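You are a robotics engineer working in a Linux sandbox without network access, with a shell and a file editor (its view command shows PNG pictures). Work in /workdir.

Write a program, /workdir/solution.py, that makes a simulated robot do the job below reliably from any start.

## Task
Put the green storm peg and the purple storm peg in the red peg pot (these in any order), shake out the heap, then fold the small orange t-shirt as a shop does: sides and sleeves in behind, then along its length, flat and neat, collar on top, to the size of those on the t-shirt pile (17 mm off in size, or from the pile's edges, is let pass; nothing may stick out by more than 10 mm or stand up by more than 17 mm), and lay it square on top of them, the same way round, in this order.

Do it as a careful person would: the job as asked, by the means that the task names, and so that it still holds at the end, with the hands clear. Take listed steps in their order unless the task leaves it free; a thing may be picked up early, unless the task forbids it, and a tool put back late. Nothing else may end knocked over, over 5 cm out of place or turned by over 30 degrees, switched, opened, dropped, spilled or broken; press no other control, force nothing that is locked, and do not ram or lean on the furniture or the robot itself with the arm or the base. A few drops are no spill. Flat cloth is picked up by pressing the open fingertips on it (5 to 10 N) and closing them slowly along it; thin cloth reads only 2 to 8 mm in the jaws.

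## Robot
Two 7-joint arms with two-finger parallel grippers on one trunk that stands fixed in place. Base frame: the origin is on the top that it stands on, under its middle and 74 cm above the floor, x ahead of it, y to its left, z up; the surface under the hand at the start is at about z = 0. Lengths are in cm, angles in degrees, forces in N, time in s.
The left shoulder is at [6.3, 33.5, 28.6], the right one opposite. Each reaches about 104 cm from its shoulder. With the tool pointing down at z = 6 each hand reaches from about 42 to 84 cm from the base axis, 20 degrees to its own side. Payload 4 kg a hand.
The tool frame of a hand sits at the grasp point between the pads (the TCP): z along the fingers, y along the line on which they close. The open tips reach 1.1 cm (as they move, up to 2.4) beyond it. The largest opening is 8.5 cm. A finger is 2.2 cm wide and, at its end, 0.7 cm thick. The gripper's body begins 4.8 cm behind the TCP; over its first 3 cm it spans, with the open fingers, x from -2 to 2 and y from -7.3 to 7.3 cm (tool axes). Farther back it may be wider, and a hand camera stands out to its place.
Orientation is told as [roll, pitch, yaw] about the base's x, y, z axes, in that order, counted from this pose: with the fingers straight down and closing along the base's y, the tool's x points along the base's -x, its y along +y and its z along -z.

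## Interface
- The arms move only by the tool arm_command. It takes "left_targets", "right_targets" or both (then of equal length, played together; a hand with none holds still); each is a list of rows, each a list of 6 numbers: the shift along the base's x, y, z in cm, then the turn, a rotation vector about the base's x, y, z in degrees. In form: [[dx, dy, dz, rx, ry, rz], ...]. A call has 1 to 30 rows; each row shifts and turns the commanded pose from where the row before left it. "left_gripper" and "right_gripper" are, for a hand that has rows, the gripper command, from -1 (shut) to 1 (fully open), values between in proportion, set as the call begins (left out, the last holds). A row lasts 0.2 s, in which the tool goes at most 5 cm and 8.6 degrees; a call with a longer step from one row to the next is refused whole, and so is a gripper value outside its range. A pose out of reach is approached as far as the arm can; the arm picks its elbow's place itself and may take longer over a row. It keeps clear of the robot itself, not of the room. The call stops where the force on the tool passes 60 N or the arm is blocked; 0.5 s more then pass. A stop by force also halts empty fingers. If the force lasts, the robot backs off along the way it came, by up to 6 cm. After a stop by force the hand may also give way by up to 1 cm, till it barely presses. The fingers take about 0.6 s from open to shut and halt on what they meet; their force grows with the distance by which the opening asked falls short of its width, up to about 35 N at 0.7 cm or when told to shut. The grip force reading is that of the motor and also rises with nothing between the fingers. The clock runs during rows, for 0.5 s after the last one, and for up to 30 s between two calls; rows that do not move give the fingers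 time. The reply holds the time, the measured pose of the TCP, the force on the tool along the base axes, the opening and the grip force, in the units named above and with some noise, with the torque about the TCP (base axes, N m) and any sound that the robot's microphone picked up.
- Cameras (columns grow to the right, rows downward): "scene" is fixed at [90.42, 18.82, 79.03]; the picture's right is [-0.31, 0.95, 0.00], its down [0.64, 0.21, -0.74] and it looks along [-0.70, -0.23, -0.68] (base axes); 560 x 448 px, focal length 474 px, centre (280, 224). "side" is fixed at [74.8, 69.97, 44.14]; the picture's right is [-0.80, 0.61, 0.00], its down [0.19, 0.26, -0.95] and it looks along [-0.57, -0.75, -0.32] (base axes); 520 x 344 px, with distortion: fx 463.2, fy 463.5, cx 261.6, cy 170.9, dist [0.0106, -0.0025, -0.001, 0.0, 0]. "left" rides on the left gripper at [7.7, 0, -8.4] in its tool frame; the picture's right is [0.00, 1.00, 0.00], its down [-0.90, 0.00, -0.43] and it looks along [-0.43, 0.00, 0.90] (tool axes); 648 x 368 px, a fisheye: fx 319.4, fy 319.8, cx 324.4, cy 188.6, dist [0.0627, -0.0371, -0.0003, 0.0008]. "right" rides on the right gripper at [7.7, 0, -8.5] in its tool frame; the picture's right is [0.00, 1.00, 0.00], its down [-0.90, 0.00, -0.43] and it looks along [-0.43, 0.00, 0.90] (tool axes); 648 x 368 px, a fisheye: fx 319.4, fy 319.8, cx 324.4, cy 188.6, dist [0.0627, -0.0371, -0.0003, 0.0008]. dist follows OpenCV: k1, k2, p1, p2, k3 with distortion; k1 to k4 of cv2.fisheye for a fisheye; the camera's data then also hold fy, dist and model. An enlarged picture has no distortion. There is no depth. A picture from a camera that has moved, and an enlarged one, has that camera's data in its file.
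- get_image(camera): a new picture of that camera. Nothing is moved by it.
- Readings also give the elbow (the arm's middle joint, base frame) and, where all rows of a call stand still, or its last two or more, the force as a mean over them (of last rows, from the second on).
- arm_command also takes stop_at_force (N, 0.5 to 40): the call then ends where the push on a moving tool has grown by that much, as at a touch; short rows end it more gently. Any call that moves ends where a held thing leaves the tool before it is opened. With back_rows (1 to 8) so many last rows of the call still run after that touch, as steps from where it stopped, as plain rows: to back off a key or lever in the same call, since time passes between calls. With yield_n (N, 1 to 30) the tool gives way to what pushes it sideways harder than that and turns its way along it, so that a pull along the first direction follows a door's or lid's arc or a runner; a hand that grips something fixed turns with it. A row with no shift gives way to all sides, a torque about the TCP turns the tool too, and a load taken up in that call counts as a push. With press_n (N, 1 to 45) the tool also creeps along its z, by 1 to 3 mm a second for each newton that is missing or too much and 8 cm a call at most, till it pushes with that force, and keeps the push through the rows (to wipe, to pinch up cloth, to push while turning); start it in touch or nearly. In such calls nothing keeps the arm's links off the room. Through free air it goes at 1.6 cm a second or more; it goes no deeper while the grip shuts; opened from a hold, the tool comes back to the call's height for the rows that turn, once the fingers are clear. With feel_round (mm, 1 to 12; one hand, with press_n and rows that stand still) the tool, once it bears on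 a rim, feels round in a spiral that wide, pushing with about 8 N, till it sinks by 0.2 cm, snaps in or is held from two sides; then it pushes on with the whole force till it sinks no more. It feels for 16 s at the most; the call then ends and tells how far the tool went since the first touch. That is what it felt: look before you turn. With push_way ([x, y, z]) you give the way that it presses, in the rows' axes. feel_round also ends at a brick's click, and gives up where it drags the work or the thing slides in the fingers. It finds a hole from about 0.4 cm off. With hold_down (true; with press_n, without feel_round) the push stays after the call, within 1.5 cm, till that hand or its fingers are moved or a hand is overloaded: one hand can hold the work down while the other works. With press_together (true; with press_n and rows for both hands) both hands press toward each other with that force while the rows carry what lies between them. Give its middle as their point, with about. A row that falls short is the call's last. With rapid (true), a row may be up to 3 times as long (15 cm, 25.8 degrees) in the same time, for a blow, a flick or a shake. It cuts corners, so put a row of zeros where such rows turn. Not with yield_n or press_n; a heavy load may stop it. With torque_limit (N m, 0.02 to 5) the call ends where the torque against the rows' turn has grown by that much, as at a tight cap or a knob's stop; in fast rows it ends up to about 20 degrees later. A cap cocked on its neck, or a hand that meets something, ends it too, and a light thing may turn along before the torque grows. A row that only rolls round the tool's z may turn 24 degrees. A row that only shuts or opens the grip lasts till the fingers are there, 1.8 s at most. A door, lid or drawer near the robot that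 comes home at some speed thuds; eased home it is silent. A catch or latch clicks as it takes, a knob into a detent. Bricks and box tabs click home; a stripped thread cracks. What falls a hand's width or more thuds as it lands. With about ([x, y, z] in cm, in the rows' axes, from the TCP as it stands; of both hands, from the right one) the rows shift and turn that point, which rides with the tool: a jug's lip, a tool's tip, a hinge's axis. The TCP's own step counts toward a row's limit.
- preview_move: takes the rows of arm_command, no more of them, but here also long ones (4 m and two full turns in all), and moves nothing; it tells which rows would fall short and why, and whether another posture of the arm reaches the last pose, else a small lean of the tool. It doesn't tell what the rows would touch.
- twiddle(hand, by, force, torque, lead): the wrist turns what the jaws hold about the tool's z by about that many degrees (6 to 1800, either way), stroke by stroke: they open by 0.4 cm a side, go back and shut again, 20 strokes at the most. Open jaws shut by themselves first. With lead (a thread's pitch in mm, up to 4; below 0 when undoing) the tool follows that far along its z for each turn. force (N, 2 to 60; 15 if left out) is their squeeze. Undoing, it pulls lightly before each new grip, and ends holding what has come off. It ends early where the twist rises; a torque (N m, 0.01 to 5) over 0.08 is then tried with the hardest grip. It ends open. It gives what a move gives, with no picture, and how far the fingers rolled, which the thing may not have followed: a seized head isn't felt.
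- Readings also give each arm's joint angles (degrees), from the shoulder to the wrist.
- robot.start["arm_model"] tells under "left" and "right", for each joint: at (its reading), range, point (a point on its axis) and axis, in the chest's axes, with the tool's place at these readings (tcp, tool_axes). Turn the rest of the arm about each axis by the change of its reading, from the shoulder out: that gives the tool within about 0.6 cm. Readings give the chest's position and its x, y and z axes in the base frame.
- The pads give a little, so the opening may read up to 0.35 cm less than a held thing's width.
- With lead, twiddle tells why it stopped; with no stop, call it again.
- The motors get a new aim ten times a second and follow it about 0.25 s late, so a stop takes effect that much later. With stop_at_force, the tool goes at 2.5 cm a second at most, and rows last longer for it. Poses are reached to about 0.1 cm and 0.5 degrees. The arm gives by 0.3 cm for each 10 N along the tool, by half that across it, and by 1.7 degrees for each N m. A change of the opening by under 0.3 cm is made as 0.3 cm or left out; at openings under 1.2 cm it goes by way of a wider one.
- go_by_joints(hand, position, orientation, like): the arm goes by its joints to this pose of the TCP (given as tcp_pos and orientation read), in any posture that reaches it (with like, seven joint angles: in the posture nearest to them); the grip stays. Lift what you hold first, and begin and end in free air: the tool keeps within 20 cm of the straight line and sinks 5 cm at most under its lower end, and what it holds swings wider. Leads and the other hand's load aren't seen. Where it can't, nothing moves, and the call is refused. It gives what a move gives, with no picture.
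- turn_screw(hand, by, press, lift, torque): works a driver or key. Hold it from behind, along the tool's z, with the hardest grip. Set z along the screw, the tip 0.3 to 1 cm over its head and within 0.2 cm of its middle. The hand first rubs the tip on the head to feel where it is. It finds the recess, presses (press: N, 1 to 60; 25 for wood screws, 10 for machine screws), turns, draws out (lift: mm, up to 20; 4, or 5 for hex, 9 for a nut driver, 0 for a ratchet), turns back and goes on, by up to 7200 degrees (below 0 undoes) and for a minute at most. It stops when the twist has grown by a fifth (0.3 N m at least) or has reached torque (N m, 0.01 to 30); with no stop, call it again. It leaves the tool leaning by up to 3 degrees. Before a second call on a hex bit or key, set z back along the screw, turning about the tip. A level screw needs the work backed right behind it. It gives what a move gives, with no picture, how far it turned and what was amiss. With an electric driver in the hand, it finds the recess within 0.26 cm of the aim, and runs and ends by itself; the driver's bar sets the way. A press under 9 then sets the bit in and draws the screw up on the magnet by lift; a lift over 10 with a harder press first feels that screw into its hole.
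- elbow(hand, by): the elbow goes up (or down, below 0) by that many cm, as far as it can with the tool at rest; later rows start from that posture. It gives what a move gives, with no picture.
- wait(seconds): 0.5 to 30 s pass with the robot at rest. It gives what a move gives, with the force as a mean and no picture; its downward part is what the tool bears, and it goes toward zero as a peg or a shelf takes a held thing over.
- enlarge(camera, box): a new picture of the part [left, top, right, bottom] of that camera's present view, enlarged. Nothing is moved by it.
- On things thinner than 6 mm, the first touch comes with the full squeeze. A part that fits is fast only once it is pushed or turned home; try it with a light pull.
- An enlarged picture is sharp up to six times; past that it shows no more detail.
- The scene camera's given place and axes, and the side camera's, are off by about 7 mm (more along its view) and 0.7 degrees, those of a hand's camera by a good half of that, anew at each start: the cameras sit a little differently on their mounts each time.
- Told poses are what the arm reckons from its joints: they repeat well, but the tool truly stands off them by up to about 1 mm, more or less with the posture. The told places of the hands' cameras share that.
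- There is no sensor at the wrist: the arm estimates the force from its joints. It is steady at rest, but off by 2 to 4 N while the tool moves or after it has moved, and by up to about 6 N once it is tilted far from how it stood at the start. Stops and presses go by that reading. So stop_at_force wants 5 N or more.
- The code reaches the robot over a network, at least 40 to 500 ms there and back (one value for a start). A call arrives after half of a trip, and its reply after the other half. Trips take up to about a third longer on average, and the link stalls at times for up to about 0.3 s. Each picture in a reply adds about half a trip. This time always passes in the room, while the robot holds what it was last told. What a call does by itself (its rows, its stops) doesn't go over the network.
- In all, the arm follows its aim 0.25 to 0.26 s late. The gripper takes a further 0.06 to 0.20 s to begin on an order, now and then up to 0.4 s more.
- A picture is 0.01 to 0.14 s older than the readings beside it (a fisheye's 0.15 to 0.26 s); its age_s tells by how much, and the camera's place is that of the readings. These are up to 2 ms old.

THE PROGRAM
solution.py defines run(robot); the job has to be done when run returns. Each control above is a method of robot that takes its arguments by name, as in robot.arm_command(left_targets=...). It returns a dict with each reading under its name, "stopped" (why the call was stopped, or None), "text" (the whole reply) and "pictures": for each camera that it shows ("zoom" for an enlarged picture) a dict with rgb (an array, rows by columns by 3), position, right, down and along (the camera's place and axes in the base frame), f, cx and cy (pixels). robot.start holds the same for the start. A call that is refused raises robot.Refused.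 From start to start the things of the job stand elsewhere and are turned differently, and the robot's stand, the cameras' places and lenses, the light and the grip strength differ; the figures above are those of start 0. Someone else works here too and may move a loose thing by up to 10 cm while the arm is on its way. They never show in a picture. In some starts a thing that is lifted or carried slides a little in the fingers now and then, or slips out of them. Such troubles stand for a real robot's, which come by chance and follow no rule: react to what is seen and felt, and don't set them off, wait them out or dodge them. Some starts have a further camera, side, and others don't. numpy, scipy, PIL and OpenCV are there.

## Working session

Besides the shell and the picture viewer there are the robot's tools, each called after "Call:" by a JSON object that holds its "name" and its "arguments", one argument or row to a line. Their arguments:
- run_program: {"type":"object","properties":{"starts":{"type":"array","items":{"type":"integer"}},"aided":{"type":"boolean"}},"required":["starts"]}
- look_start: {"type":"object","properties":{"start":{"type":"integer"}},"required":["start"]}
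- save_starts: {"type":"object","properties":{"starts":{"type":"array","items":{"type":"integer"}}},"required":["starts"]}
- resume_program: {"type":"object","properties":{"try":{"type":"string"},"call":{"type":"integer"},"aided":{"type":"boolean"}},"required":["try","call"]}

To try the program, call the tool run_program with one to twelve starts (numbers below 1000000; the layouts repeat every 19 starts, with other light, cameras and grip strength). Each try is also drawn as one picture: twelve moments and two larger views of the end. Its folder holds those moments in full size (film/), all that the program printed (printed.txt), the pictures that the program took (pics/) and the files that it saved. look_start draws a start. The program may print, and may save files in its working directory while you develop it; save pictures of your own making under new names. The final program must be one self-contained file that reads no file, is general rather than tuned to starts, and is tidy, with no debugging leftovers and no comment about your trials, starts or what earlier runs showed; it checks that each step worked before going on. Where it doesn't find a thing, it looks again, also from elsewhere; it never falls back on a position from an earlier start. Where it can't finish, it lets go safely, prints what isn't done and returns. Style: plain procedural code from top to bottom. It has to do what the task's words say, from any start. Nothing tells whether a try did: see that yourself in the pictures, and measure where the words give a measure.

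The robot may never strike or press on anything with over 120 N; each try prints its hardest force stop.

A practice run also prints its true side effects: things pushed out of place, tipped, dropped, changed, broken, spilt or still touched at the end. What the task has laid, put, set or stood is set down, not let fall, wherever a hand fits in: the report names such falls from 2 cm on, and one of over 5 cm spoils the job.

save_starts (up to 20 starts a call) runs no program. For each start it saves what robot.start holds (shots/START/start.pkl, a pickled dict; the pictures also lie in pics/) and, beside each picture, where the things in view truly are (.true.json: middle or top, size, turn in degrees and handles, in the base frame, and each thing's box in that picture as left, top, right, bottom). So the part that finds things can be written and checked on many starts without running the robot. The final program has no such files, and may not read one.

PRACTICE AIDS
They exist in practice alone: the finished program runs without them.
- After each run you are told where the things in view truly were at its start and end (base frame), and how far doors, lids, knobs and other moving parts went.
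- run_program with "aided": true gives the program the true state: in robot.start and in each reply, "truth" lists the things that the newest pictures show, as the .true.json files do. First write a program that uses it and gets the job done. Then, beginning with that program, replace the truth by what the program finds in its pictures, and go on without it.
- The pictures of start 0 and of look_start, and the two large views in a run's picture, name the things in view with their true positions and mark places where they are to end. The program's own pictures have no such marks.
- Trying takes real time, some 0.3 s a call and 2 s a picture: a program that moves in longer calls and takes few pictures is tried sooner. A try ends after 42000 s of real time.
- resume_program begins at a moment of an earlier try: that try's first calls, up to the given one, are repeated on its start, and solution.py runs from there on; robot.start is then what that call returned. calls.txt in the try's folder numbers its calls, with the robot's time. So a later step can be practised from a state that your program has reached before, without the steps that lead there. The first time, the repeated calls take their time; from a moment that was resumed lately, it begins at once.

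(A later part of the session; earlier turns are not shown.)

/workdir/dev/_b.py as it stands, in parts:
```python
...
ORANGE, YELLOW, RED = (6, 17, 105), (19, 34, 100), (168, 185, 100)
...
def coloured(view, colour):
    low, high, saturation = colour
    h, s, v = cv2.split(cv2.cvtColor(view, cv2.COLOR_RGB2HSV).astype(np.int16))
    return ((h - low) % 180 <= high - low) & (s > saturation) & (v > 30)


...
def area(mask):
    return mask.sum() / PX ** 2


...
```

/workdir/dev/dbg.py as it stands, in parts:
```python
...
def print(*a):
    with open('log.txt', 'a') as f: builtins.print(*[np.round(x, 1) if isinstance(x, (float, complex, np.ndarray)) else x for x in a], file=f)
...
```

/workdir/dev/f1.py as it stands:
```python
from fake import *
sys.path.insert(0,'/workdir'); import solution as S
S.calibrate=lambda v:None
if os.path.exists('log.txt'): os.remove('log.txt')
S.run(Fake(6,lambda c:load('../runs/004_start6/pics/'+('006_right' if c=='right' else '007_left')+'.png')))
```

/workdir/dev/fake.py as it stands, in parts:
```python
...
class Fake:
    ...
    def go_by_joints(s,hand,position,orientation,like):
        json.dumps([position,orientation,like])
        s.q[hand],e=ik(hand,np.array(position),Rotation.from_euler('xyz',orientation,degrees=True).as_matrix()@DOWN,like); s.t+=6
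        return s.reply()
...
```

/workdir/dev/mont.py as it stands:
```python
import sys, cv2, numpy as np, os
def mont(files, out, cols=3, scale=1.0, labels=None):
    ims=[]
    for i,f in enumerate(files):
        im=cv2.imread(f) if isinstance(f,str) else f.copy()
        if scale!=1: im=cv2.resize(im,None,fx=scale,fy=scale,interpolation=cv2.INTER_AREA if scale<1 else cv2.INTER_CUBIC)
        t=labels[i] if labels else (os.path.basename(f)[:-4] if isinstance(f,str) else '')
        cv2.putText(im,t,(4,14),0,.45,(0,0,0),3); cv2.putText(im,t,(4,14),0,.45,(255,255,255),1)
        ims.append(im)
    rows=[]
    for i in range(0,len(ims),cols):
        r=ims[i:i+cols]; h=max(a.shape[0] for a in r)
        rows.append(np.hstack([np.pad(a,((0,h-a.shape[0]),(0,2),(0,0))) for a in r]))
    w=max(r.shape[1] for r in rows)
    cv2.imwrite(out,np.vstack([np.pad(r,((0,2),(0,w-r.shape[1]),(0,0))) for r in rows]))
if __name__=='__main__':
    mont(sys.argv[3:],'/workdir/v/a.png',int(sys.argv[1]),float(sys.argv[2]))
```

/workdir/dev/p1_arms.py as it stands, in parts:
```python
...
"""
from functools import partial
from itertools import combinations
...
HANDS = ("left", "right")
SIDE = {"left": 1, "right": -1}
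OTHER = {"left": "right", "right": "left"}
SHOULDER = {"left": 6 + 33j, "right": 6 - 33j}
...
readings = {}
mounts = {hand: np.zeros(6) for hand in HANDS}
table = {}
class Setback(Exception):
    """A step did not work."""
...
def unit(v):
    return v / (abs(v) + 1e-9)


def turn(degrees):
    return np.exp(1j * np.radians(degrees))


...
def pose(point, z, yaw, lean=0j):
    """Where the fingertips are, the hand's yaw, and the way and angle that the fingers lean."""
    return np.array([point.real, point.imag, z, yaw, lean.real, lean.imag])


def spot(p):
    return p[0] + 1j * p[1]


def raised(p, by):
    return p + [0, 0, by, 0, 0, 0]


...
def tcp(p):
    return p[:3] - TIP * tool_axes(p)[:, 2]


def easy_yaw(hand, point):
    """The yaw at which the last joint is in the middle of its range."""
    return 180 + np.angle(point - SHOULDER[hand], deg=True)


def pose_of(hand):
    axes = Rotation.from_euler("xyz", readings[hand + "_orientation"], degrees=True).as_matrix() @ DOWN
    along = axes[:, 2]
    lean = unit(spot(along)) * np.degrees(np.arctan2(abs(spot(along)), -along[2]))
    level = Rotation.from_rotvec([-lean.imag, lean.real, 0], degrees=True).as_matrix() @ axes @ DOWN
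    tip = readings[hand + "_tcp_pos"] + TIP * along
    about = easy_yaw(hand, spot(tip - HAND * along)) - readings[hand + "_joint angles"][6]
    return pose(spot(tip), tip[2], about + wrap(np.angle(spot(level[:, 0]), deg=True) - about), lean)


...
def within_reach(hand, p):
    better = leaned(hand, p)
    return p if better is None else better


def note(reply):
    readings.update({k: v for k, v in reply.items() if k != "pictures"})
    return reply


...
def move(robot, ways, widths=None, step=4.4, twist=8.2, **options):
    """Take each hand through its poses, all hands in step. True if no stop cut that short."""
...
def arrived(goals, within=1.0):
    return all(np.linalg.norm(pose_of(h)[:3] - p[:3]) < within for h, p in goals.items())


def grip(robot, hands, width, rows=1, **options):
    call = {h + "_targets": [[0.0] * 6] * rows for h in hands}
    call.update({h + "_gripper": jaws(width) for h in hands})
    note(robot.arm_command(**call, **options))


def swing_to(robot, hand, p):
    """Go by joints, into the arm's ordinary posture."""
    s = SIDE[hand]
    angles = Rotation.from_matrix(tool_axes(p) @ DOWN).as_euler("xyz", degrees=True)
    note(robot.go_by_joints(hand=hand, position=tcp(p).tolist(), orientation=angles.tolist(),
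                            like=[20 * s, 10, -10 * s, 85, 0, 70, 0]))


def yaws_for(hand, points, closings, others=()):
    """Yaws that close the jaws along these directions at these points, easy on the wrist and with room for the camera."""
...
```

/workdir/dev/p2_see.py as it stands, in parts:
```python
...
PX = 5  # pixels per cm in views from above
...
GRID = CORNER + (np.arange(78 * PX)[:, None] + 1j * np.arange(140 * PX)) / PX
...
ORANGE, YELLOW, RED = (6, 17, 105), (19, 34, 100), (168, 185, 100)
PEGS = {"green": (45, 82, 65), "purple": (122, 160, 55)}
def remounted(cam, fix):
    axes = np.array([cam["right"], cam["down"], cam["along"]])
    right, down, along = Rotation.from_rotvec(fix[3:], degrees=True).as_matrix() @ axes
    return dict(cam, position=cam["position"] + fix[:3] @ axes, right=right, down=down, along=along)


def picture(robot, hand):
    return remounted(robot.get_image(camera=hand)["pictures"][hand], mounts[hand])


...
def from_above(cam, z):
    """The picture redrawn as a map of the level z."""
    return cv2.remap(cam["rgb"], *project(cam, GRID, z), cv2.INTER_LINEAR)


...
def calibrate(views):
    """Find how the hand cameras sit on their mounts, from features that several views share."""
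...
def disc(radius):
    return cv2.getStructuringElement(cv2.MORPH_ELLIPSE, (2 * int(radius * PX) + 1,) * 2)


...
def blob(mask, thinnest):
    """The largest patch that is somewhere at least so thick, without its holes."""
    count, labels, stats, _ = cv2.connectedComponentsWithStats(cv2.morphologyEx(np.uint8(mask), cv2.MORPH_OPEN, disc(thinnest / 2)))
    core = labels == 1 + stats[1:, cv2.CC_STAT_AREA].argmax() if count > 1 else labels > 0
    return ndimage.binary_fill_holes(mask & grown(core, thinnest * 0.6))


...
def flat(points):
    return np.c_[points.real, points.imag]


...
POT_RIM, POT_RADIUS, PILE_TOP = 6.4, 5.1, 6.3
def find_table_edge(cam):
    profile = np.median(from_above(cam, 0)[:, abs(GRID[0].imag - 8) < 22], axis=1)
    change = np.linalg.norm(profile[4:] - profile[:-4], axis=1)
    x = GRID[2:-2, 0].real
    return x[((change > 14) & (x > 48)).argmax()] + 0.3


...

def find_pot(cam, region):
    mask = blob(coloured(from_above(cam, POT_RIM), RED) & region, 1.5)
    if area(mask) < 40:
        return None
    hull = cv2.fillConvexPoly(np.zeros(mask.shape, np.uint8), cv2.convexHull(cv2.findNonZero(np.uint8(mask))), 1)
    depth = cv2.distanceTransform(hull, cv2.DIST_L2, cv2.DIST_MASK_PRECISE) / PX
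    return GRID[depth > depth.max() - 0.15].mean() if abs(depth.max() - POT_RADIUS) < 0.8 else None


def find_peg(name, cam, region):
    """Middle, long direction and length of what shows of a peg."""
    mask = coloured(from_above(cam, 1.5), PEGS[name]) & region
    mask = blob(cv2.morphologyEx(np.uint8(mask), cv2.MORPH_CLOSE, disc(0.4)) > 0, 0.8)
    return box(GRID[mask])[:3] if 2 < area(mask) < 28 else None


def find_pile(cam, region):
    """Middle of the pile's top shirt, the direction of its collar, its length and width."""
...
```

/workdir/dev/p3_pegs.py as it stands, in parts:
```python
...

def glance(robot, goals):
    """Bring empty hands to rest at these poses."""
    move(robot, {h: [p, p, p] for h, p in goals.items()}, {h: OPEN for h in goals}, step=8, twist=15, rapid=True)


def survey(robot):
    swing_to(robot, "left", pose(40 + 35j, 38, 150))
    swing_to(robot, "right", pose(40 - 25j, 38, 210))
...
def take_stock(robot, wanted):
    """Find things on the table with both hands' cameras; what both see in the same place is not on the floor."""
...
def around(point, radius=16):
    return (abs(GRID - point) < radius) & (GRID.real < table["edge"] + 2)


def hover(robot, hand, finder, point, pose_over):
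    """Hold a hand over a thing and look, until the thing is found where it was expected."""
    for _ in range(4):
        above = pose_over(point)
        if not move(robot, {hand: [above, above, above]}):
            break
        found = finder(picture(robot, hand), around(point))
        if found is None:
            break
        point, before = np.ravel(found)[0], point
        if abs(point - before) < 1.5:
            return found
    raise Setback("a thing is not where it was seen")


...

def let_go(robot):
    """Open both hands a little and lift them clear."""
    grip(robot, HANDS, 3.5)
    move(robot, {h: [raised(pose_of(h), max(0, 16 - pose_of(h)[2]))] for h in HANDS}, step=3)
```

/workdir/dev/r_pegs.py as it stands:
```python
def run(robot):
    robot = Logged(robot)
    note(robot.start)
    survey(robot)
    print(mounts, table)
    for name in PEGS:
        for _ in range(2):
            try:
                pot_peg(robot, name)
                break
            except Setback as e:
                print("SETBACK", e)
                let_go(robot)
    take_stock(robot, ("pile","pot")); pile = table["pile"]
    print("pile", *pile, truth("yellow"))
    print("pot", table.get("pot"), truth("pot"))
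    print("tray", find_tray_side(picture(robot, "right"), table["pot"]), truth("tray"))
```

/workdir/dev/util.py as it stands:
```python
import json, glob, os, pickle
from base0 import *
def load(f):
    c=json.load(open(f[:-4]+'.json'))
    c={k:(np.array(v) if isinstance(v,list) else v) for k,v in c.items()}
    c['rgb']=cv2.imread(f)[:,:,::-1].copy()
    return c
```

View /workdir/v/a.png

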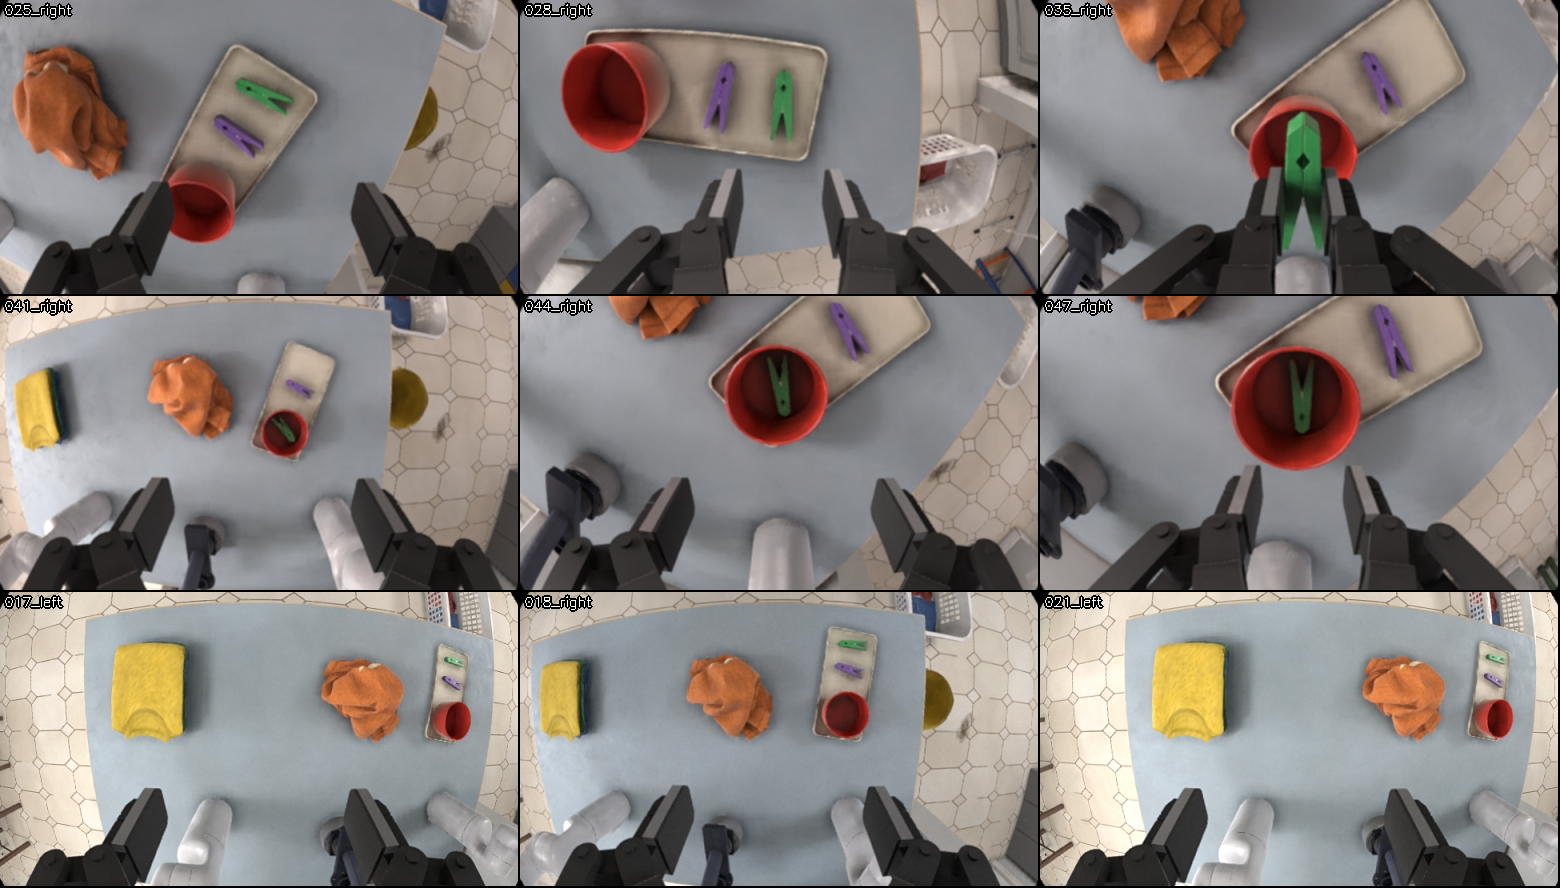

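```bash
cd /workdir/runs; for d in 006*; do echo $d; grep -A1 "^{'left" $d/log.txt | tr -d '\n' | sed 's/array//g; s/\([0-9]\.[0-9][0-9]\)[0-9]*/\1/g; s/  */ /g'; echo; grep -B3 "peg has moved" $d/log.txt | sed 's/ own .*//' | cut -c1-170; grep -E "^(pile|tray)" $d/log.txt | cut -c1-150; done; cd ../dev; cat > t5.py <<'E'
from _b import *
from util import load
table['edge']=58
for f in ('017_left','018_right'):
    c=load(f'../runs/006_start0/pics/{f}.png'); print(find_table_edge(c), find_pile(c,GRID.real<60))
    v=from_above(c,0); p=np.median(v[:, abs(GRID[0].imag - 8) < 22], axis=1); print(np.linalg.norm(p[4:]-p[:-4],axis=1)[250:330:2].round())
E
cat p1_arms.py p2_see.py > _b.py; python3 t5.py
```

```text
006_start0
{'left': ([ 0.29, 0.36 , -0.07, -0.16, -0.30, 0.32]), 'right': ([ 0.11, 0.26, -0.42, -0.27 , 0.26,
006_start10
{'left': ([ 0.04, -0.01 , -0.14, -0.47, 0.24, 0.11 ]), 'right': ([ 0.26, 0.07, -0.33, -0.07 , -0.00,
20 pot_peg/hover/picture right
21 pot_peg/move t 43.0 real 46   R[37.9,-36.6,14.7,89.9,-0.2,17.2] w4.09 F[0,-1,-1] q[24,27,64,119,-40,67,-28]
22 pot_peg/picture right
SETBACK the peg has moved
--
62 pot_peg/hover/picture right
63 pot_peg/move t 104.8 real 111   R[19.8,-33.4,14.7,265.4,-5.1,-16.9] w4.03 F[-2,1,-1] q[88,-5,58,143,20,55,41]
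64 pot_peg/picture right
SETBACK the peg has moved
pile (28.4+45.5j) (-1-0.3j) 22.2 18.3 None
tray -27.7 None
006_start13
{'left': ([-0.36 , 0.10, -0.00 , -0.12, -0.08, -0.04 ]), 'right': ([ 0.38, 0.00, -0.23, -0.32, -0.27,
pile (28.8+50.2j) (-1+0.3j) 22.0 18.0 None
tray -16.6 None
006_start15
{'left': ([-0.16, 0.20, -0.57, 0.08, 0.30, 0.04 ]), 'right': ([-0.00, 0.48 , 0.48, 0.86, 0.46,
65 pot_peg/hover/picture right
66 pot_peg/move t 94.6 real 102   R[25,-20.2,14.7,137.3,0.1,-0.4] w4.04 F[1,1,-1] q[112,0,80,136,1,44,-75]
67 pot_peg/picture right
SETBACK the peg has moved
pile (34.7+49.2j) (-1-0.2j) 21.8 18.0 None
tray -14.1 None
006_start4
{'left': ([ 0.05, -0.35, 0.86, -0.24, -0.58, -0.04 ]), 'right': ([ 0.42, -0.12, 0.34, 0.14, 0.03,
pile (35.2+37.5j) (-0.9-0.4j) 21.8 17.9 None
tray -21.4 None
006_start6
{'left': ([-0.16, -0.17, 0.52, 0.15 , 0.08, -0.18]), 'right': ([ 0.35, 0.11, 0.87, -0.19, -0.14,
pile (32.9+43.2j) (-0.9-0.4j) 21.6 18.1 None
tray -26.0 None
58.3 ((37.70232391357422+47.45718765258789j), np.complex128(-0.9981493697503988+0.06080983199188764j), 22.14776039123535, 18.191471099853516)
[  1.   1.   0.   2.   1.   2.   3.   2.   0.   0.   0.   1.   2.   2.
   1.   2.   1.   2.   3.   2.   0.   1.   2.   3.   2.   0.   1.   0.
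   5.  25.  52.  43.  10.  82.   8.   3.   3.   5. 287. 335.]
57.9 ((37.58790969848633+45.59050750732422j), np.complex128(-0.9977335977959301+0.06728794713163087j), 21.380462646484375, 18.074012756347656)
[  1.   0.   2.   2.   0.   0.   1.   1.   1.   1.   1.   1.   1.   1.
   1.   1.   1.   2.   1.   0.   0.   0.   0.   1.   2.   2.   2.   4.
  22.  40.  15.   5.  41.  14.   2.   4.   2.   1.   1. 124.]
```

```bash
cd /workdir/runs; sed 's/ own .*//' 006_start0/log.txt | cut -c1-150 | sed -n 15,24p;  sed 's/ own .*//' 006_start0/log.txt | grep -E "SETBACK"; cd ../dev; python3 mont.py 3 0.8 $(ls ../runs/006_start10/pics/*right.png | sed -n 6,8p) $(ls ../runs/006_start4/pics/*right.png | sed -n 6,8p); cat > t5.py <<'E'
from _b import *
from util import load
table['edge']=58.3
cams=[load(f'../runs/006_start0/pics/{f}.png') for f in ('021_left','022_right')]
ms=[coloured(from_above(cam, 6.3), YELLOW) for cam in cams]; print([area(m) for m in ms],area(ms[0]&ms[1]))
E
python3 t5.py
```

```text
{'left': array([ 0.29208126,  0.365319  , -0.07746168, -0.16285675, -0.30902944,
        0.32707602]), 'right': array([ 0.11675172,  0.26915193, -0.42845261, -0.2761934 ,  0.26612558,
        0.2596567 ])} {'edge': np.float64(58.3)}
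15 pot_peg/take_stock/glance/move t 35.2 real 36   L[32,21.9,47.9,179.7,14,0.2] w8.52 F[0,0,-1] q[1,-12,-21,82,1,97,-21] R[32.1,-15,48,179.8,14.1,-0.2
16 pot_peg/take_stock/picture left
17 pot_peg/take_stock/picture right
18 pot_peg/glance/move t 38.9 real 40   L[36,36.1,40,180,-0.1,-0.2] w8.52 F[-1,-2,-1] q[-8,-2,-1,87,0,95,6]
19 pot_peg/hover/move t 42.1 real 43   R[48.4,-31.9,19.9,181.5,-0.1,0.3] w8.52 F[-1,1,1] q[33,24,45,99,-19,65,19]
20 pot_peg/hover/picture right
21 pot_peg/move t 46.2 real 47   R[48.1,-31.8,14.8,-89.9,0,-0.1] w3.99 F[0,0,1] q[18,25,22,104,-11,54,100]
SETBACK the peg met the pot's rim
SETBACK not found: pile
SETBACK not found: pile
SETBACK not found: pile
[np.float64(359.04), np.float64(436.52)] 297.44
```

View /workdir/v/a.png

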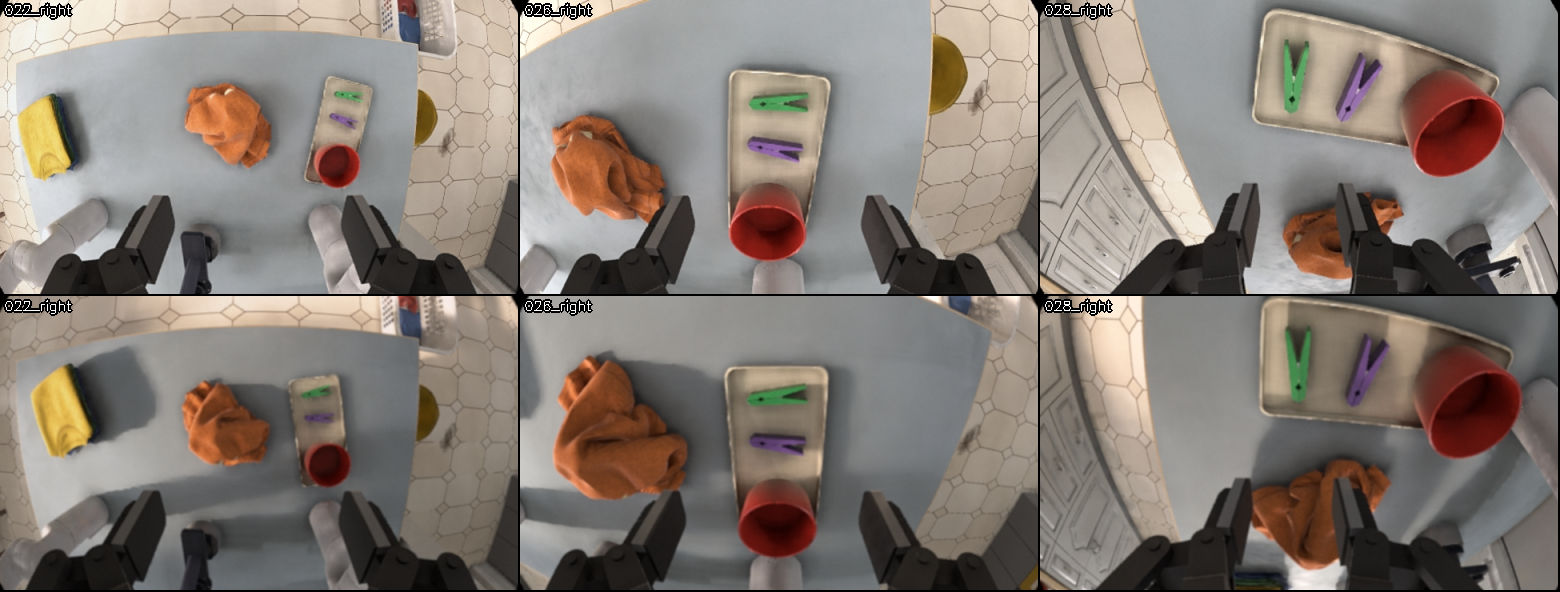

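```bash
cd /workdir/dev; sed -i 's/ - readings\[hand + "_joint angles"\]\[6\]/ - SIDE[hand] * readings[hand + "_joint angles"][6]/' p1_arms.py; cat p1_arms.py p2_see.py > _b.py; cat > t5.py <<'E'
from _b import *
from util import load
import glob,json
np.set_printoptions(precision=2,suppress=True,linewidth=200)
table['edge']=58.3
for s in (0,4,6,10,13,15):
    T={}
    for f in glob.glob(f'/workdir/shots/{s}/pics/*.true.json'):
        for t_ in json.load(open(f))['things']: T[t_['name']]=t_
    fs=sorted(f for f in glob.glob(f'../runs/006_start{s}/pics/*.png') if f.endswith(('left.png','right.png')))[2:]
    views=[(f.split('_')[-1][:-4],load(f)) for f in fs]
    calibrate(views[:8]); print(s,mounts['left'],mounts['right'])
    for name,key in (('green','green storm peg'),('purple','purple storm peg'),('pot','red peg pot')):
        tr=spot(T[key]['centre']); out=[]
        for h,c in views[:12]:
            if h=='left': continue
            c=remounted(c,mounts[h]); reg=abs(GRID-tr)<9
            r=find_pot(c,reg) if name=='pot' else find_peg(name,c,reg)
            out.append('-' if r is None else f'{np.ravel(r)[0]-tr:.1f}'+('' if name=='pot' else f'/{(np.angle(r[1],deg=True)-T[key]["yaw"]+90)%180-90:.0f}'))
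        print('  ',name,*out)
E
python3 t5.py
```

```text
0 [ 0.29  0.37 -0.08 -0.16 -0.31  0.33] [ 0.12  0.27 -0.43 -0.28  0.27  0.26]
   green 0.0-0.0j/2 - -0.3+0.5j/-9 0.2+0.1j/2 0.1-0.1j/2 -0.2-0.1j/2 0.0+0.1j/2
   purple 0.1+0.3j/3 - -0.0+0.0j/2 0.3+0.3j/2 0.2+0.3j/2 -0.0-0.2j/-2 -0.1+0.3j/3
   pot 0.0+0.0j 0.2-0.1j 0.2-0.2j 0.1+0.0j 0.1+0.1j 0.1-0.1j -0.0-0.2j
4 [ 0.05 -0.35  0.86 -0.24 -0.59 -0.04] [ 0.42 -0.13  0.35  0.14  0.04 -0.16]
   green -0.1+0.2j/-4 -0.0+0.6j/-5 -0.1+0.2j/-1 -0.1+0.4j/1 -0.2+0.3j/3 -0.0+0.3j/-1 -0.1+0.4j/-4
   purple -0.2+0.7j/-1 -0.1+0.2j/3 0.1+0.1j/-1 -0.0+0.7j/-1 -0.0+0.7j/-1 0.1+0.0j/-1 -0.0+0.0j/-1
   pot 0.1+0.5j 0.6+0.6j 0.8+0.2j 0.1+0.4j 0.1+0.4j 0.7+0.2j 0.4-0.1j
6 [-0.16 -0.18  0.53  0.15  0.08 -0.19] [ 0.35  0.12  0.88 -0.19 -0.14 -0.12]
   green -0.4+0.7j/2 -0.5+2.1j/-12 0.0+0.2j/-3 -0.1+0.6j/-3 -0.1+0.6j/-3 -0.1+0.5j/-1 -0.0+0.6j/-4
   purple -0.2+0.7j/2 -0.1+0.1j/2 0.1+0.0j/-4 -0.2+0.5j/2 -0.2+0.4j/2 -0.1+0.1j/2 -0.2+0.1j/2
   pot -0.0+0.3j 0.4+0.4j 0.5+0.1j 0.0+0.3j 0.0+0.3j 0.4+0.1j 0.1-0.1j
10 [ 0.05 -0.01 -0.15 -0.47  0.24  0.12] [ 0.27  0.08 -0.33 -0.08 -0.   -0.01]
   green -0.3+0.4j/5 - -0.1-0.1j/1 0.1+0.0j/-4 -0.2+0.0j/5 -0.4-0.1j/5 -0.0+0.6j/-3
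   purple -0.1+0.6j/2 0.0+0.2j/-2 0.1-0.0j/-3 0.1+0.4j/1 0.1+0.4j/1 -0.0-0.1j/-2 -0.4+0.2j/3
   pot -0.0+0.1j 0.1+0.2j 0.4+0.1j 0.0+0.3j 0.1+0.1j 0.3-0.1j -0.1-0.1j
13 [-0.36  0.11 -0.01 -0.13 -0.09 -0.04] [ 0.39  0.01 -0.23 -0.33 -0.27  0.03]
   green -0.1+0.5j/1 0.1+0.5j/-2 -0.0-0.0j/1 0.1+0.3j/1 -0.0+0.5j/4 -0.1-0.0j/3 -0.1+0.5j/3
   purple 0.3+0.4j/-4 -0.1+0.1j/2 0.1-0.0j/-0 0.2+0.3j/1 0.1+0.3j/4 0.1-0.1j/-1 0.2+0.1j/-4
   pot 0.1+0.2j 0.5+0.2j 0.6-0.1j 0.3+0.1j 0.2+0.1j 0.7-0.1j 0.3+0.1j
15 [-0.16  0.2  -0.58  0.09  0.31  0.04] [-0.    0.48  0.48  0.86  0.46  0.21]
   green -0.2+0.1j/3 - -0.1-0.1j/-0 -0.0+0.1j/1 0.0+0.2j/-0 -0.1-0.1j/3 -0.0+0.2j/3
   purple 0.2+0.1j/-3 0.0+0.3j/1 0.0+0.0j/1 0.3+0.3j/-3 0.1+0.4j/1 0.2-0.0j/-3 0.1+0.3j/1
   pot 0.0+0.0j 0.3+0.2j 0.4-0.3j 0.1+0.1j 0.1+0.2j 0.6-0.8j 0.5+0.1j
```

```bash
cd /workdir/dev; python3 - <<'E'
s=open('p2_see.py').read()
a=s.index('def find_pot('); b=s.index('def find_peg(')
s=s[:a]+'''def find_pot(cam, region):
    """The middle of the pot, from the far half of its rim; on the near side the wall shows too."""
    points = GRID[blob(coloured(from_above(cam, POT_RIM), RED) & region, 1.5)]
    if len(points) < 55 * PX ** 2:
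        return None
    ways = unit(points.mean() - spot(cam["position"])) * turn(np.linspace(-90, 90, 13))
    extents = (points[:, None] / ways).real.max(0)
    x, y, radius = np.linalg.lstsq(np.c_[flat(ways), np.ones(len(ways))], extents, rcond=None)[0]
    return x + 1j * y if abs(radius - POT_RADIUS) < 0.6 else None


'''+s[b:]
s=s.replace("mask = blob(cv2.morphologyEx(np.uint8(mask), cv2.MORPH_CLOSE, disc(0.4)) > 0, 0.8)","mask = blob(cv2.morphologyEx(np.uint8(mask), cv2.MORPH_CLOSE, disc(0.9)) > 0, 0.8)")
open('p2_see.py','w').write(s)

s=open('p3_pegs.py').read()
s=s[:s.index('def hover(')]+'''def let_go(robot):
    """Set down what the hands hold, where they are, and lift them clear."""
    for hand in HANDS:
        if 0.05 < readings[hand + "_grip_width"] < 2.6 and around(spot(pose_of(hand)), 1).any():
            move(robot, {hand: [raised(pose_of(hand), 0.8 - pose_of(hand)[2])]}, step=1, stop_at_force=8)
    grip(robot, HANDS, 3.0)
    move(robot, {h: [raised(pose_of(h), max(0, 16 - pose_of(h)[2]))] for h in HANDS}, step=3)


# ---------------------------------------------------------------- pegs

def holds_peg(hand):
    return 1.2 < readings[hand + "_grip_width"] < 2.6


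def over_pot(hand, z):
    """The pose that reaches the pot's floor, raised to this height."""
    return raised(within_reach(hand, pose(table["pot"], 0, easy_yaw(hand, table["pot"]))), z)


def peg_in_pot(robot, hand, name):
    pot = table["pot"]
    glance(robot, {hand: pose(pot - 3 * unit(pot - SHOULDER[hand]), 26, easy_yaw(hand, pot))})
    cam = picture(robot, hand)
    pot = find_pot(cam, around(pot))
    return pot is not None and area(coloured(from_above(cam, 3), PEGS[name]) & around(pot, POT_RADIUS - 0.5)) > 2


def take_peg(robot, hand, name):
    peg, along, _ = table[name]
    for height in (20, 14, 14, 14):
        # The hand leans as it will have to in the pot, so that the peg comes down level.
        yaw = yaws_for(hand, [peg], [1j * along])[0]
        lean = spot(over_pot(hand, 0)[4:]) * turn(yaw - over_pot(hand, 0)[3])
        move(robot, {hand: [pose(peg, height, yaw, lean)] * 3}, {hand: 3.9})
        found = find_peg(name, picture(robot, hand), around(peg))
        if found is None:
            break
        before, (peg, along, _) = peg, found
        if height == 14 and abs(peg - before) < 1.5:
            at_peg = pose(peg, 0.7 + 1.1 * np.sin(np.radians(abs(lean))), yaws_for(hand, [peg], [1j * along])[0], lean)
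            move(robot, {hand: [raised(at_peg, 5)]})
            move(robot, {hand: [at_peg]}, step=1, stop_at_force=8)
            grip(robot, [hand], 1.0)
            if holds_peg(hand) and move(robot, {hand: [raised(at_peg, 9)] * 3}, step=3) and holds_peg(hand):
                return
            break
    raise Setback(f"the {name} peg is not in the jaws")


def put_peg(robot, hand):
    """From beside the pot, where it is in plain view, carry the peg over its rim and set it down."""
    beside = pose_of(hand)
    for _ in range(3):
        pot = find_pot(picture(robot, hand), around(table["pot"]))
        if pot is not None:
            table["pot"] = pot
            if not (holds_peg(hand) and move(robot, {hand: [over_pot(hand, 9), over_pot(hand, 7.5)]}, step=3)):
                raise Setback("a peg was lost on the way")
            move(robot, {hand: [over_pot(hand, 0.9)]}, step=0.5, stop_at_force=7)
            red = coloured(picture(robot, hand)["rgb"], RED)
            sides = [half.mean() for half in np.array_split(red, 2, axis=1)]
            print("sides", *[str(round(s, 3)) for s in sides])
            if pose_of(hand)[2] < 4.3 and min(sides) > 0.04:
                grip(robot, [hand], 2.9)
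                move(robot, {hand: [over_pot(hand, 10)]}, step=3)
                return
            move(robot, {hand: [over_pot(hand, 9), beside]}, step=3)
        beside = pose(table["pot"] + 15, beside[2] + 6, yaws_for(hand, [table["pot"] + 15], [1])[0])
        move(robot, {hand: [beside] * 3}, step=3)
    raise Setback("the pot was not found with the peg in hand")


def pot_peg(robot, name):
    take_stock(robot, ("pile", "pot"))
    hand = "right" if table["pot"].imag < 10 else "left"
    if peg_in_pot(robot, hand, name):
        return
    take_stock(robot, (name,))
    glance(robot, {OTHER[hand]: pose(36 + 36j * SIDE[OTHER[hand]], 40, 180)})
    take_peg(robot, hand, name)
    put_peg(robot, hand)
    if not peg_in_pot(robot, hand, name):
        raise Setback(f"the {name} peg is not in the pot")


'''
s=s.replace('''def glance(robot, goals):
    """Bring empty hands to rest at these poses."""
''','''def glance(robot, goals):
    """Bring empty hands to rest at these poses, and unwind an arm whose joints have wandered."""
''').replace('''step=8, twist=15, rapid=True)
''','''step=8, twist=15, rapid=True)
    for hand, goal in goals.items():
        if not arrived({hand: goal}) or np.abs(readings[hand + "_joint angles"][:5:2]).max() > 95:
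            swing_to(robot, hand, within_reach(hand, goal))
''')
open('p3_pegs.py','w').write(s)
s=open('p1_arms.py').read()
s=s.replace('''    note(robot.go_by_joints(hand=hand, position=tcp(p).tolist(), orientation=angles.tolist(),
                            like=[20 * s, 10, -10 * s, 85, 0, 70, 0]))''','''    with suppress(robot.Refused):
        note(robot.go_by_joints(hand=hand, position=tcp(p).tolist(), orientation=angles.tolist(), like=[0, 10, 0, 85, 0, 70, 0]))''').replace("    s = SIDE[hand]\n    angles","    angles").replace("from functools","from contextlib import suppress\nfrom functools")
open('p1_arms.py','w').write(s)
E
./mk.sh p1_arms.py p2_see.py p3_pegs.py dbg.py r_pegs.py; cat p1_arms.py p2_see.py > _b.py; python3 t5.py | grep -E "pot|green"; python3 f1.py; grep SETB log.txt
```

```text
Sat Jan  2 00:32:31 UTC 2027
   green 0.0-0.0j/2 - -0.3+0.5j/-9 0.2-0.1j/2 0.1-0.1j/2 -0.2-0.2j/2 0.0-0.2j/2
   pot 0.0-0.0j 0.0-0.3j 0.1-0.0j 0.1+0.0j 0.1-0.0j -0.2-0.1j -0.2-0.2j
   green -0.2+0.2j/-1 -0.0+0.6j/-5 -0.1+0.2j/-1 -0.0+0.2j/-1 -0.2+0.2j/3 0.1+0.1j/-4 -0.2+0.2j/1
   pot -0.0+0.3j 0.2+0.4j 0.2+0.2j 0.2+0.3j 0.2+0.3j 0.2+0.2j 0.2-0.0j
   green -0.3+0.4j/2 -0.5+2.1j/-12 0.1+0.2j/-3 -0.3+0.4j/2 -0.0+0.4j/-3 -0.1+0.1j/1 0.0-0.1j/-1
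   pot -0.1+0.1j -0.0+0.0j -0.1+0.1j 0.0+0.2j 0.1+0.2j -0.2+0.1j -0.1-0.0j
   green -0.0+0.1j/-4 - -0.1-0.1j/-1 0.1+0.0j/-4 -0.2+0.0j/5 -0.4-0.1j/5 -0.2+0.1j/0
   pot -0.1-0.0j -0.1+0.0j -0.0+0.1j 0.1+0.2j 0.1+0.1j -0.2+0.0j -0.2+0.1j
   green -0.1+0.2j/1 0.1+0.4j/-2 0.1-0.0j/-2 -0.0+0.2j/3 0.1+0.1j/-0 0.1-0.1j/-2 0.1+0.1j/-2
   pot 0.3+0.2j 0.2+0.1j 0.2+0.0j 0.3+0.2j 0.3+0.2j 0.1-0.0j 0.1+0.0j
   green -0.2+0.0j/3 - -0.1-0.1j/-0 -0.0+0.1j/1 0.0+0.2j/-0 0.1-0.1j/-3 0.0-0.0j/-0
   pot 0.1+0.1j 0.1+0.0j 0.0-0.1j 0.2+0.2j 0.3+0.4j - 0.1+0.1j
SETBACK the green peg is not in the jaws
SETBACK the green peg is not in the jaws
SETBACK the purple peg is not in the jaws
SETBACK the purple peg is not in the jaws
```

Call:
{"name": "run_program", "arguments": {
  "starts": [6,10,15,4,0,13],
  "aided": true
}}

```text
start 6: the program ran to its end; ended at 121 s after 90 calls; force stops 0; side effects: none; picture: runs/007_start6/film.png
truly, at the start (base frame, cm): green storm peg middle [37.5, -32.2, 1.2], turned -78.0 degrees; red peg pot middle [21.3, -33.8, 3.4], turned -174.0 degrees; purple storm peg middle [31.5, -32.8, 1.2], turned -92.0 degrees; small orange t-shirt middle [29.2, -1.8, 3.0], its own corners (two of the hem, then the upper outer ends) [[30.0, -8.9, 0.2], [29.4, -3.4, 0.1], [39.4, 1.8, 0.1], [21.7, -7.8, 0.1]], the middle of its top edge [31.9, 6.8, 0.4], 20% lying open; peg tray middle [28.0, -33.1, 0.6], turned 96.0 degrees
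truly, at the end (base frame, cm): green storm peg middle [21.8, -33.8, 1.6], turned -4.0 degrees; red peg pot middle [21.7, -33.8, 3.4], turned -173.0 degrees; purple storm peg middle [21.7, -33.6, 3.2], turned 180.0 degrees; small orange t-shirt middle [29.2, -1.8, 3.0], its own corners (two of the hem, then the upper outer ends) [[30.0, -8.9, 0.2], [29.4, -3.4, 0.1], [39.4, 1.8, 0.1], [21.7, -7.8, 0.1]], the middle of its top edge [31.9, 6.8, 0.4], 20% lying open

start 10: the program ran to its end; ended at 149 s after 95 calls; force stops 0; side effects: none; picture: runs/007_start10/film.png
truly, at the start (base frame, cm): green storm peg middle [38.3, -36.5, 1.2], turned -95.0 degrees; red peg pot middle [22.3, -33.4, 3.4], turned 169.0 degrees; purple storm peg middle [32.4, -35.4, 1.2], turned -109.0 degrees; small orange t-shirt middle [31.8, -8.6, 3.0], its own corners (two of the hem, then the upper outer ends) [[31.0, -1.5, 0.2], [31.6, -7.0, 0.1], [21.6, -12.2, 0.1], [39.3, -2.6, 0.1]], the middle of its top edge [29.1, -17.2, 0.4], 20% lying open; peg tray middle [29.0, -34.7, 0.6], turned 79.0 degrees
truly, at the end (base frame, cm): green storm peg middle [32.7, -36.5, 1.2], turned -100.0 degrees; red peg pot middle [22.3, -33.4, 3.4], turned 169.0 degrees; purple storm peg middle [31.0, -35.0, 1.2], turned -106.0 degrees; small orange t-shirt middle [31.8, -8.6, 3.0], its own corners (two of the hem, then the upper outer ends) [[31.0, -1.5, 0.2], [31.6, -7.0, 0.1], [21.6, -12.2, 0.1], [39.3, -2.6, 0.1]], the middle of its top edge [29.1, -17.2, 0.4], 20% lying open

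start 15: the program ran to its end; ended at 93 s after 68 calls; force stops 0; side effects: none; picture: runs/007_start15/film.png
truly, at the start (base frame, cm): green storm peg middle [43.2, -25.4, 1.2], turned -104.0 degrees; red peg pot middle [27.9, -19.8, 3.4], turned 160.0 degrees; purple storm peg middle [37.5, -23.4, 1.2], turned -118.0 degrees; small orange t-shirt middle [36.8, 1.4, 3.0], its own corners (two of the hem, then the upper outer ends) [[36.0, 8.5, 0.2], [36.6, 3.0, 0.1], [26.6, -2.2, 0.1], [44.3, 7.4, 0.1]], the middle of its top edge [34.1, -7.2, 0.4], 20% lying open; peg tray middle [34.3, -22.1, 0.6], turned 70.0 degrees; folded yellow t-shirt middle [34.5, 49.5, 5.2], turned 98.0 degrees; folded green t-shirt middle [35.1, 49.5, 3.1], turned 99.0 degrees
truly, at the end (base frame, cm): green storm peg middle [27.8, -19.6, 1.6], turned -146.0 degrees; red peg pot middle [27.6, -19.6, 3.4], turned 164.0 degrees; purple storm peg middle [27.6, -19.5, 3.2], turned -150.0 degrees; small orange t-shirt middle [36.8, 1.4, 3.0], its own corners (two of the hem, then the upper outer ends) [[36.0, 8.5, 0.2], [36.6, 3.0, 0.1], [26.6, -2.2, 0.1], [44.3, 7.4, 0.1]], the middle of its top edge [34.1, -7.2, 0.4], 20% lying open

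start 4: the program ran to its end; ended at 165 s after 99 calls; force stops 0; side effects: none; picture: runs/007_start4/film.png
truly, at the start (base frame, cm): green storm peg middle [37.7, -28.4, 1.2], turned -75.0 degrees; red peg pot middle [21.6, -30.9, 3.4], turned -171.0 degrees; purple storm peg middle [31.8, -29.3, 1.2], turned -89.0 degrees; small orange t-shirt middle [29.2, -6.9, 3.0], its own corners (two of the hem, then the upper outer ends) [[30.0, -13.9, 0.2], [29.4, -8.4, 0.1], [39.4, -3.2, 0.1], [21.7, -12.8, 0.1]], the middle of its top edge [31.9, 1.8, 0.4], 20% lying open; peg tray middle [28.3, -29.9, 0.6], turned 99.0 degrees
truly, at the end (base frame, cm): green storm peg middle [22.1, -30.4, 1.6], turned 8.0 degrees; red peg pot middle [21.7, -30.7, 3.4], turned -170.0 degrees; purple storm peg middle [22.6, -30.4, 3.2], turned -171.0 degrees; small orange t-shirt middle [29.2, -6.9, 3.0], its own corners (two of the hem, then the upper outer ends) [[30.0, -13.9, 0.2], [29.4, -8.4, 0.1], [39.4, -3.2, 0.1], [21.7, -12.8, 0.1]], the middle of its top edge [31.9, 1.8, 0.4], 20% lying open

start 0: the program crashed; ended at 212 s after 98 calls; force stops 0; side effects: peg pot was pushed out of place; peg pot is still touched; picture: runs/007_start0/film.png
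truly, at the start (base frame, cm): green storm peg middle [48.3, -31.7, 1.2], turned -92.0 degrees; red peg pot middle [32.2, -29.5, 3.4], turned 172.0 degrees; purple storm peg middle [42.4, -30.9, 1.2], turned -106.0 degrees; small orange t-shirt middle [36.8, -3.6, 3.0], its own corners (two of the hem, then the upper outer ends) [[36.0, 3.5, 0.2], [36.6, -2.0, 0.1], [26.6, -7.2, 0.1], [44.3, 2.4, 0.1]], the middle of its top edge [34.1, -12.2, 0.4], 20% lying open; peg tray middle [38.9, -30.4, 0.6], turned 82.0 degrees
truly, at the end (base frame, cm): green storm peg middle [27.2, -21.5, 48.1], turned 174.0 degrees; red peg pot middle [27.5, -21.0, 50.0], turned 164.0 degrees; purple storm peg middle [42.4, -30.9, 1.2], turned -106.0 degrees; small orange t-shirt middle [36.8, -3.6, 3.0], its own corners (two of the hem, then the upper outer ends) [[36.0, 3.5, 0.2], [36.6, -2.0, 0.1], [26.6, -7.2, 0.1], [44.3, 2.4, 0.1]], the middle of its top edge [34.1, -12.2, 0.4], 20% lying open
Traceback (most recent call last):
  File "solution.py", line 582, in run
    take_stock(robot, ("pile","pot")); pile = table["pile"]
    ~~~~~~~~~~^^^^^^^^^^^^^^^^^^^^^^^
  File "solution.py", line 449, in take_stock
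    raise Setback("not found: " + ", ".join(name for name in wanted if name not in table))
<run_path>.Setback: not found: pot

start 13: the program ran to its end; ended at 84 s after 68 calls; force stops 0; side effects: none; picture: runs/007_start13/film.png
truly, at the start (base frame, cm): green storm peg middle [39.4, -27.9, 1.2], turned -99.0 degrees; red peg pot middle [23.6, -23.6, 3.4], turned 165.0 degrees; purple storm peg middle [33.6, -26.3, 1.2], turned -113.0 degrees; small orange t-shirt middle [31.8, 1.4, 3.0], its own corners (two of the hem, then the upper outer ends) [[31.0, 8.5, 0.2], [31.6, 3.0, 0.1], [21.6, -2.2, 0.1], [39.3, 7.4, 0.1]], the middle of its top edge [29.1, -7.2, 0.4], 20% lying open; peg tray middle [30.2, -25.4, 0.6], turned 75.0 degrees
truly, at the end (base frame, cm): green storm peg middle [23.8, -23.4, 1.6], turned -149.0 degrees; red peg pot middle [24.1, -23.3, 3.4], turned 166.0 degrees; purple storm peg middle [24.2, -23.2, 3.2], turned -149.0 degrees; small orange t-shirt middle [31.8, 1.4, 3.0], its own corners (two of the hem, then the upper outer ends) [[31.0, 8.5, 0.2], [31.6, 3.0, 0.1], [21.6, -2.2, 0.1], [39.3, 7.4, 0.1]], the middle of its top edge [29.1, -7.2, 0.4], 20% lying open
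```

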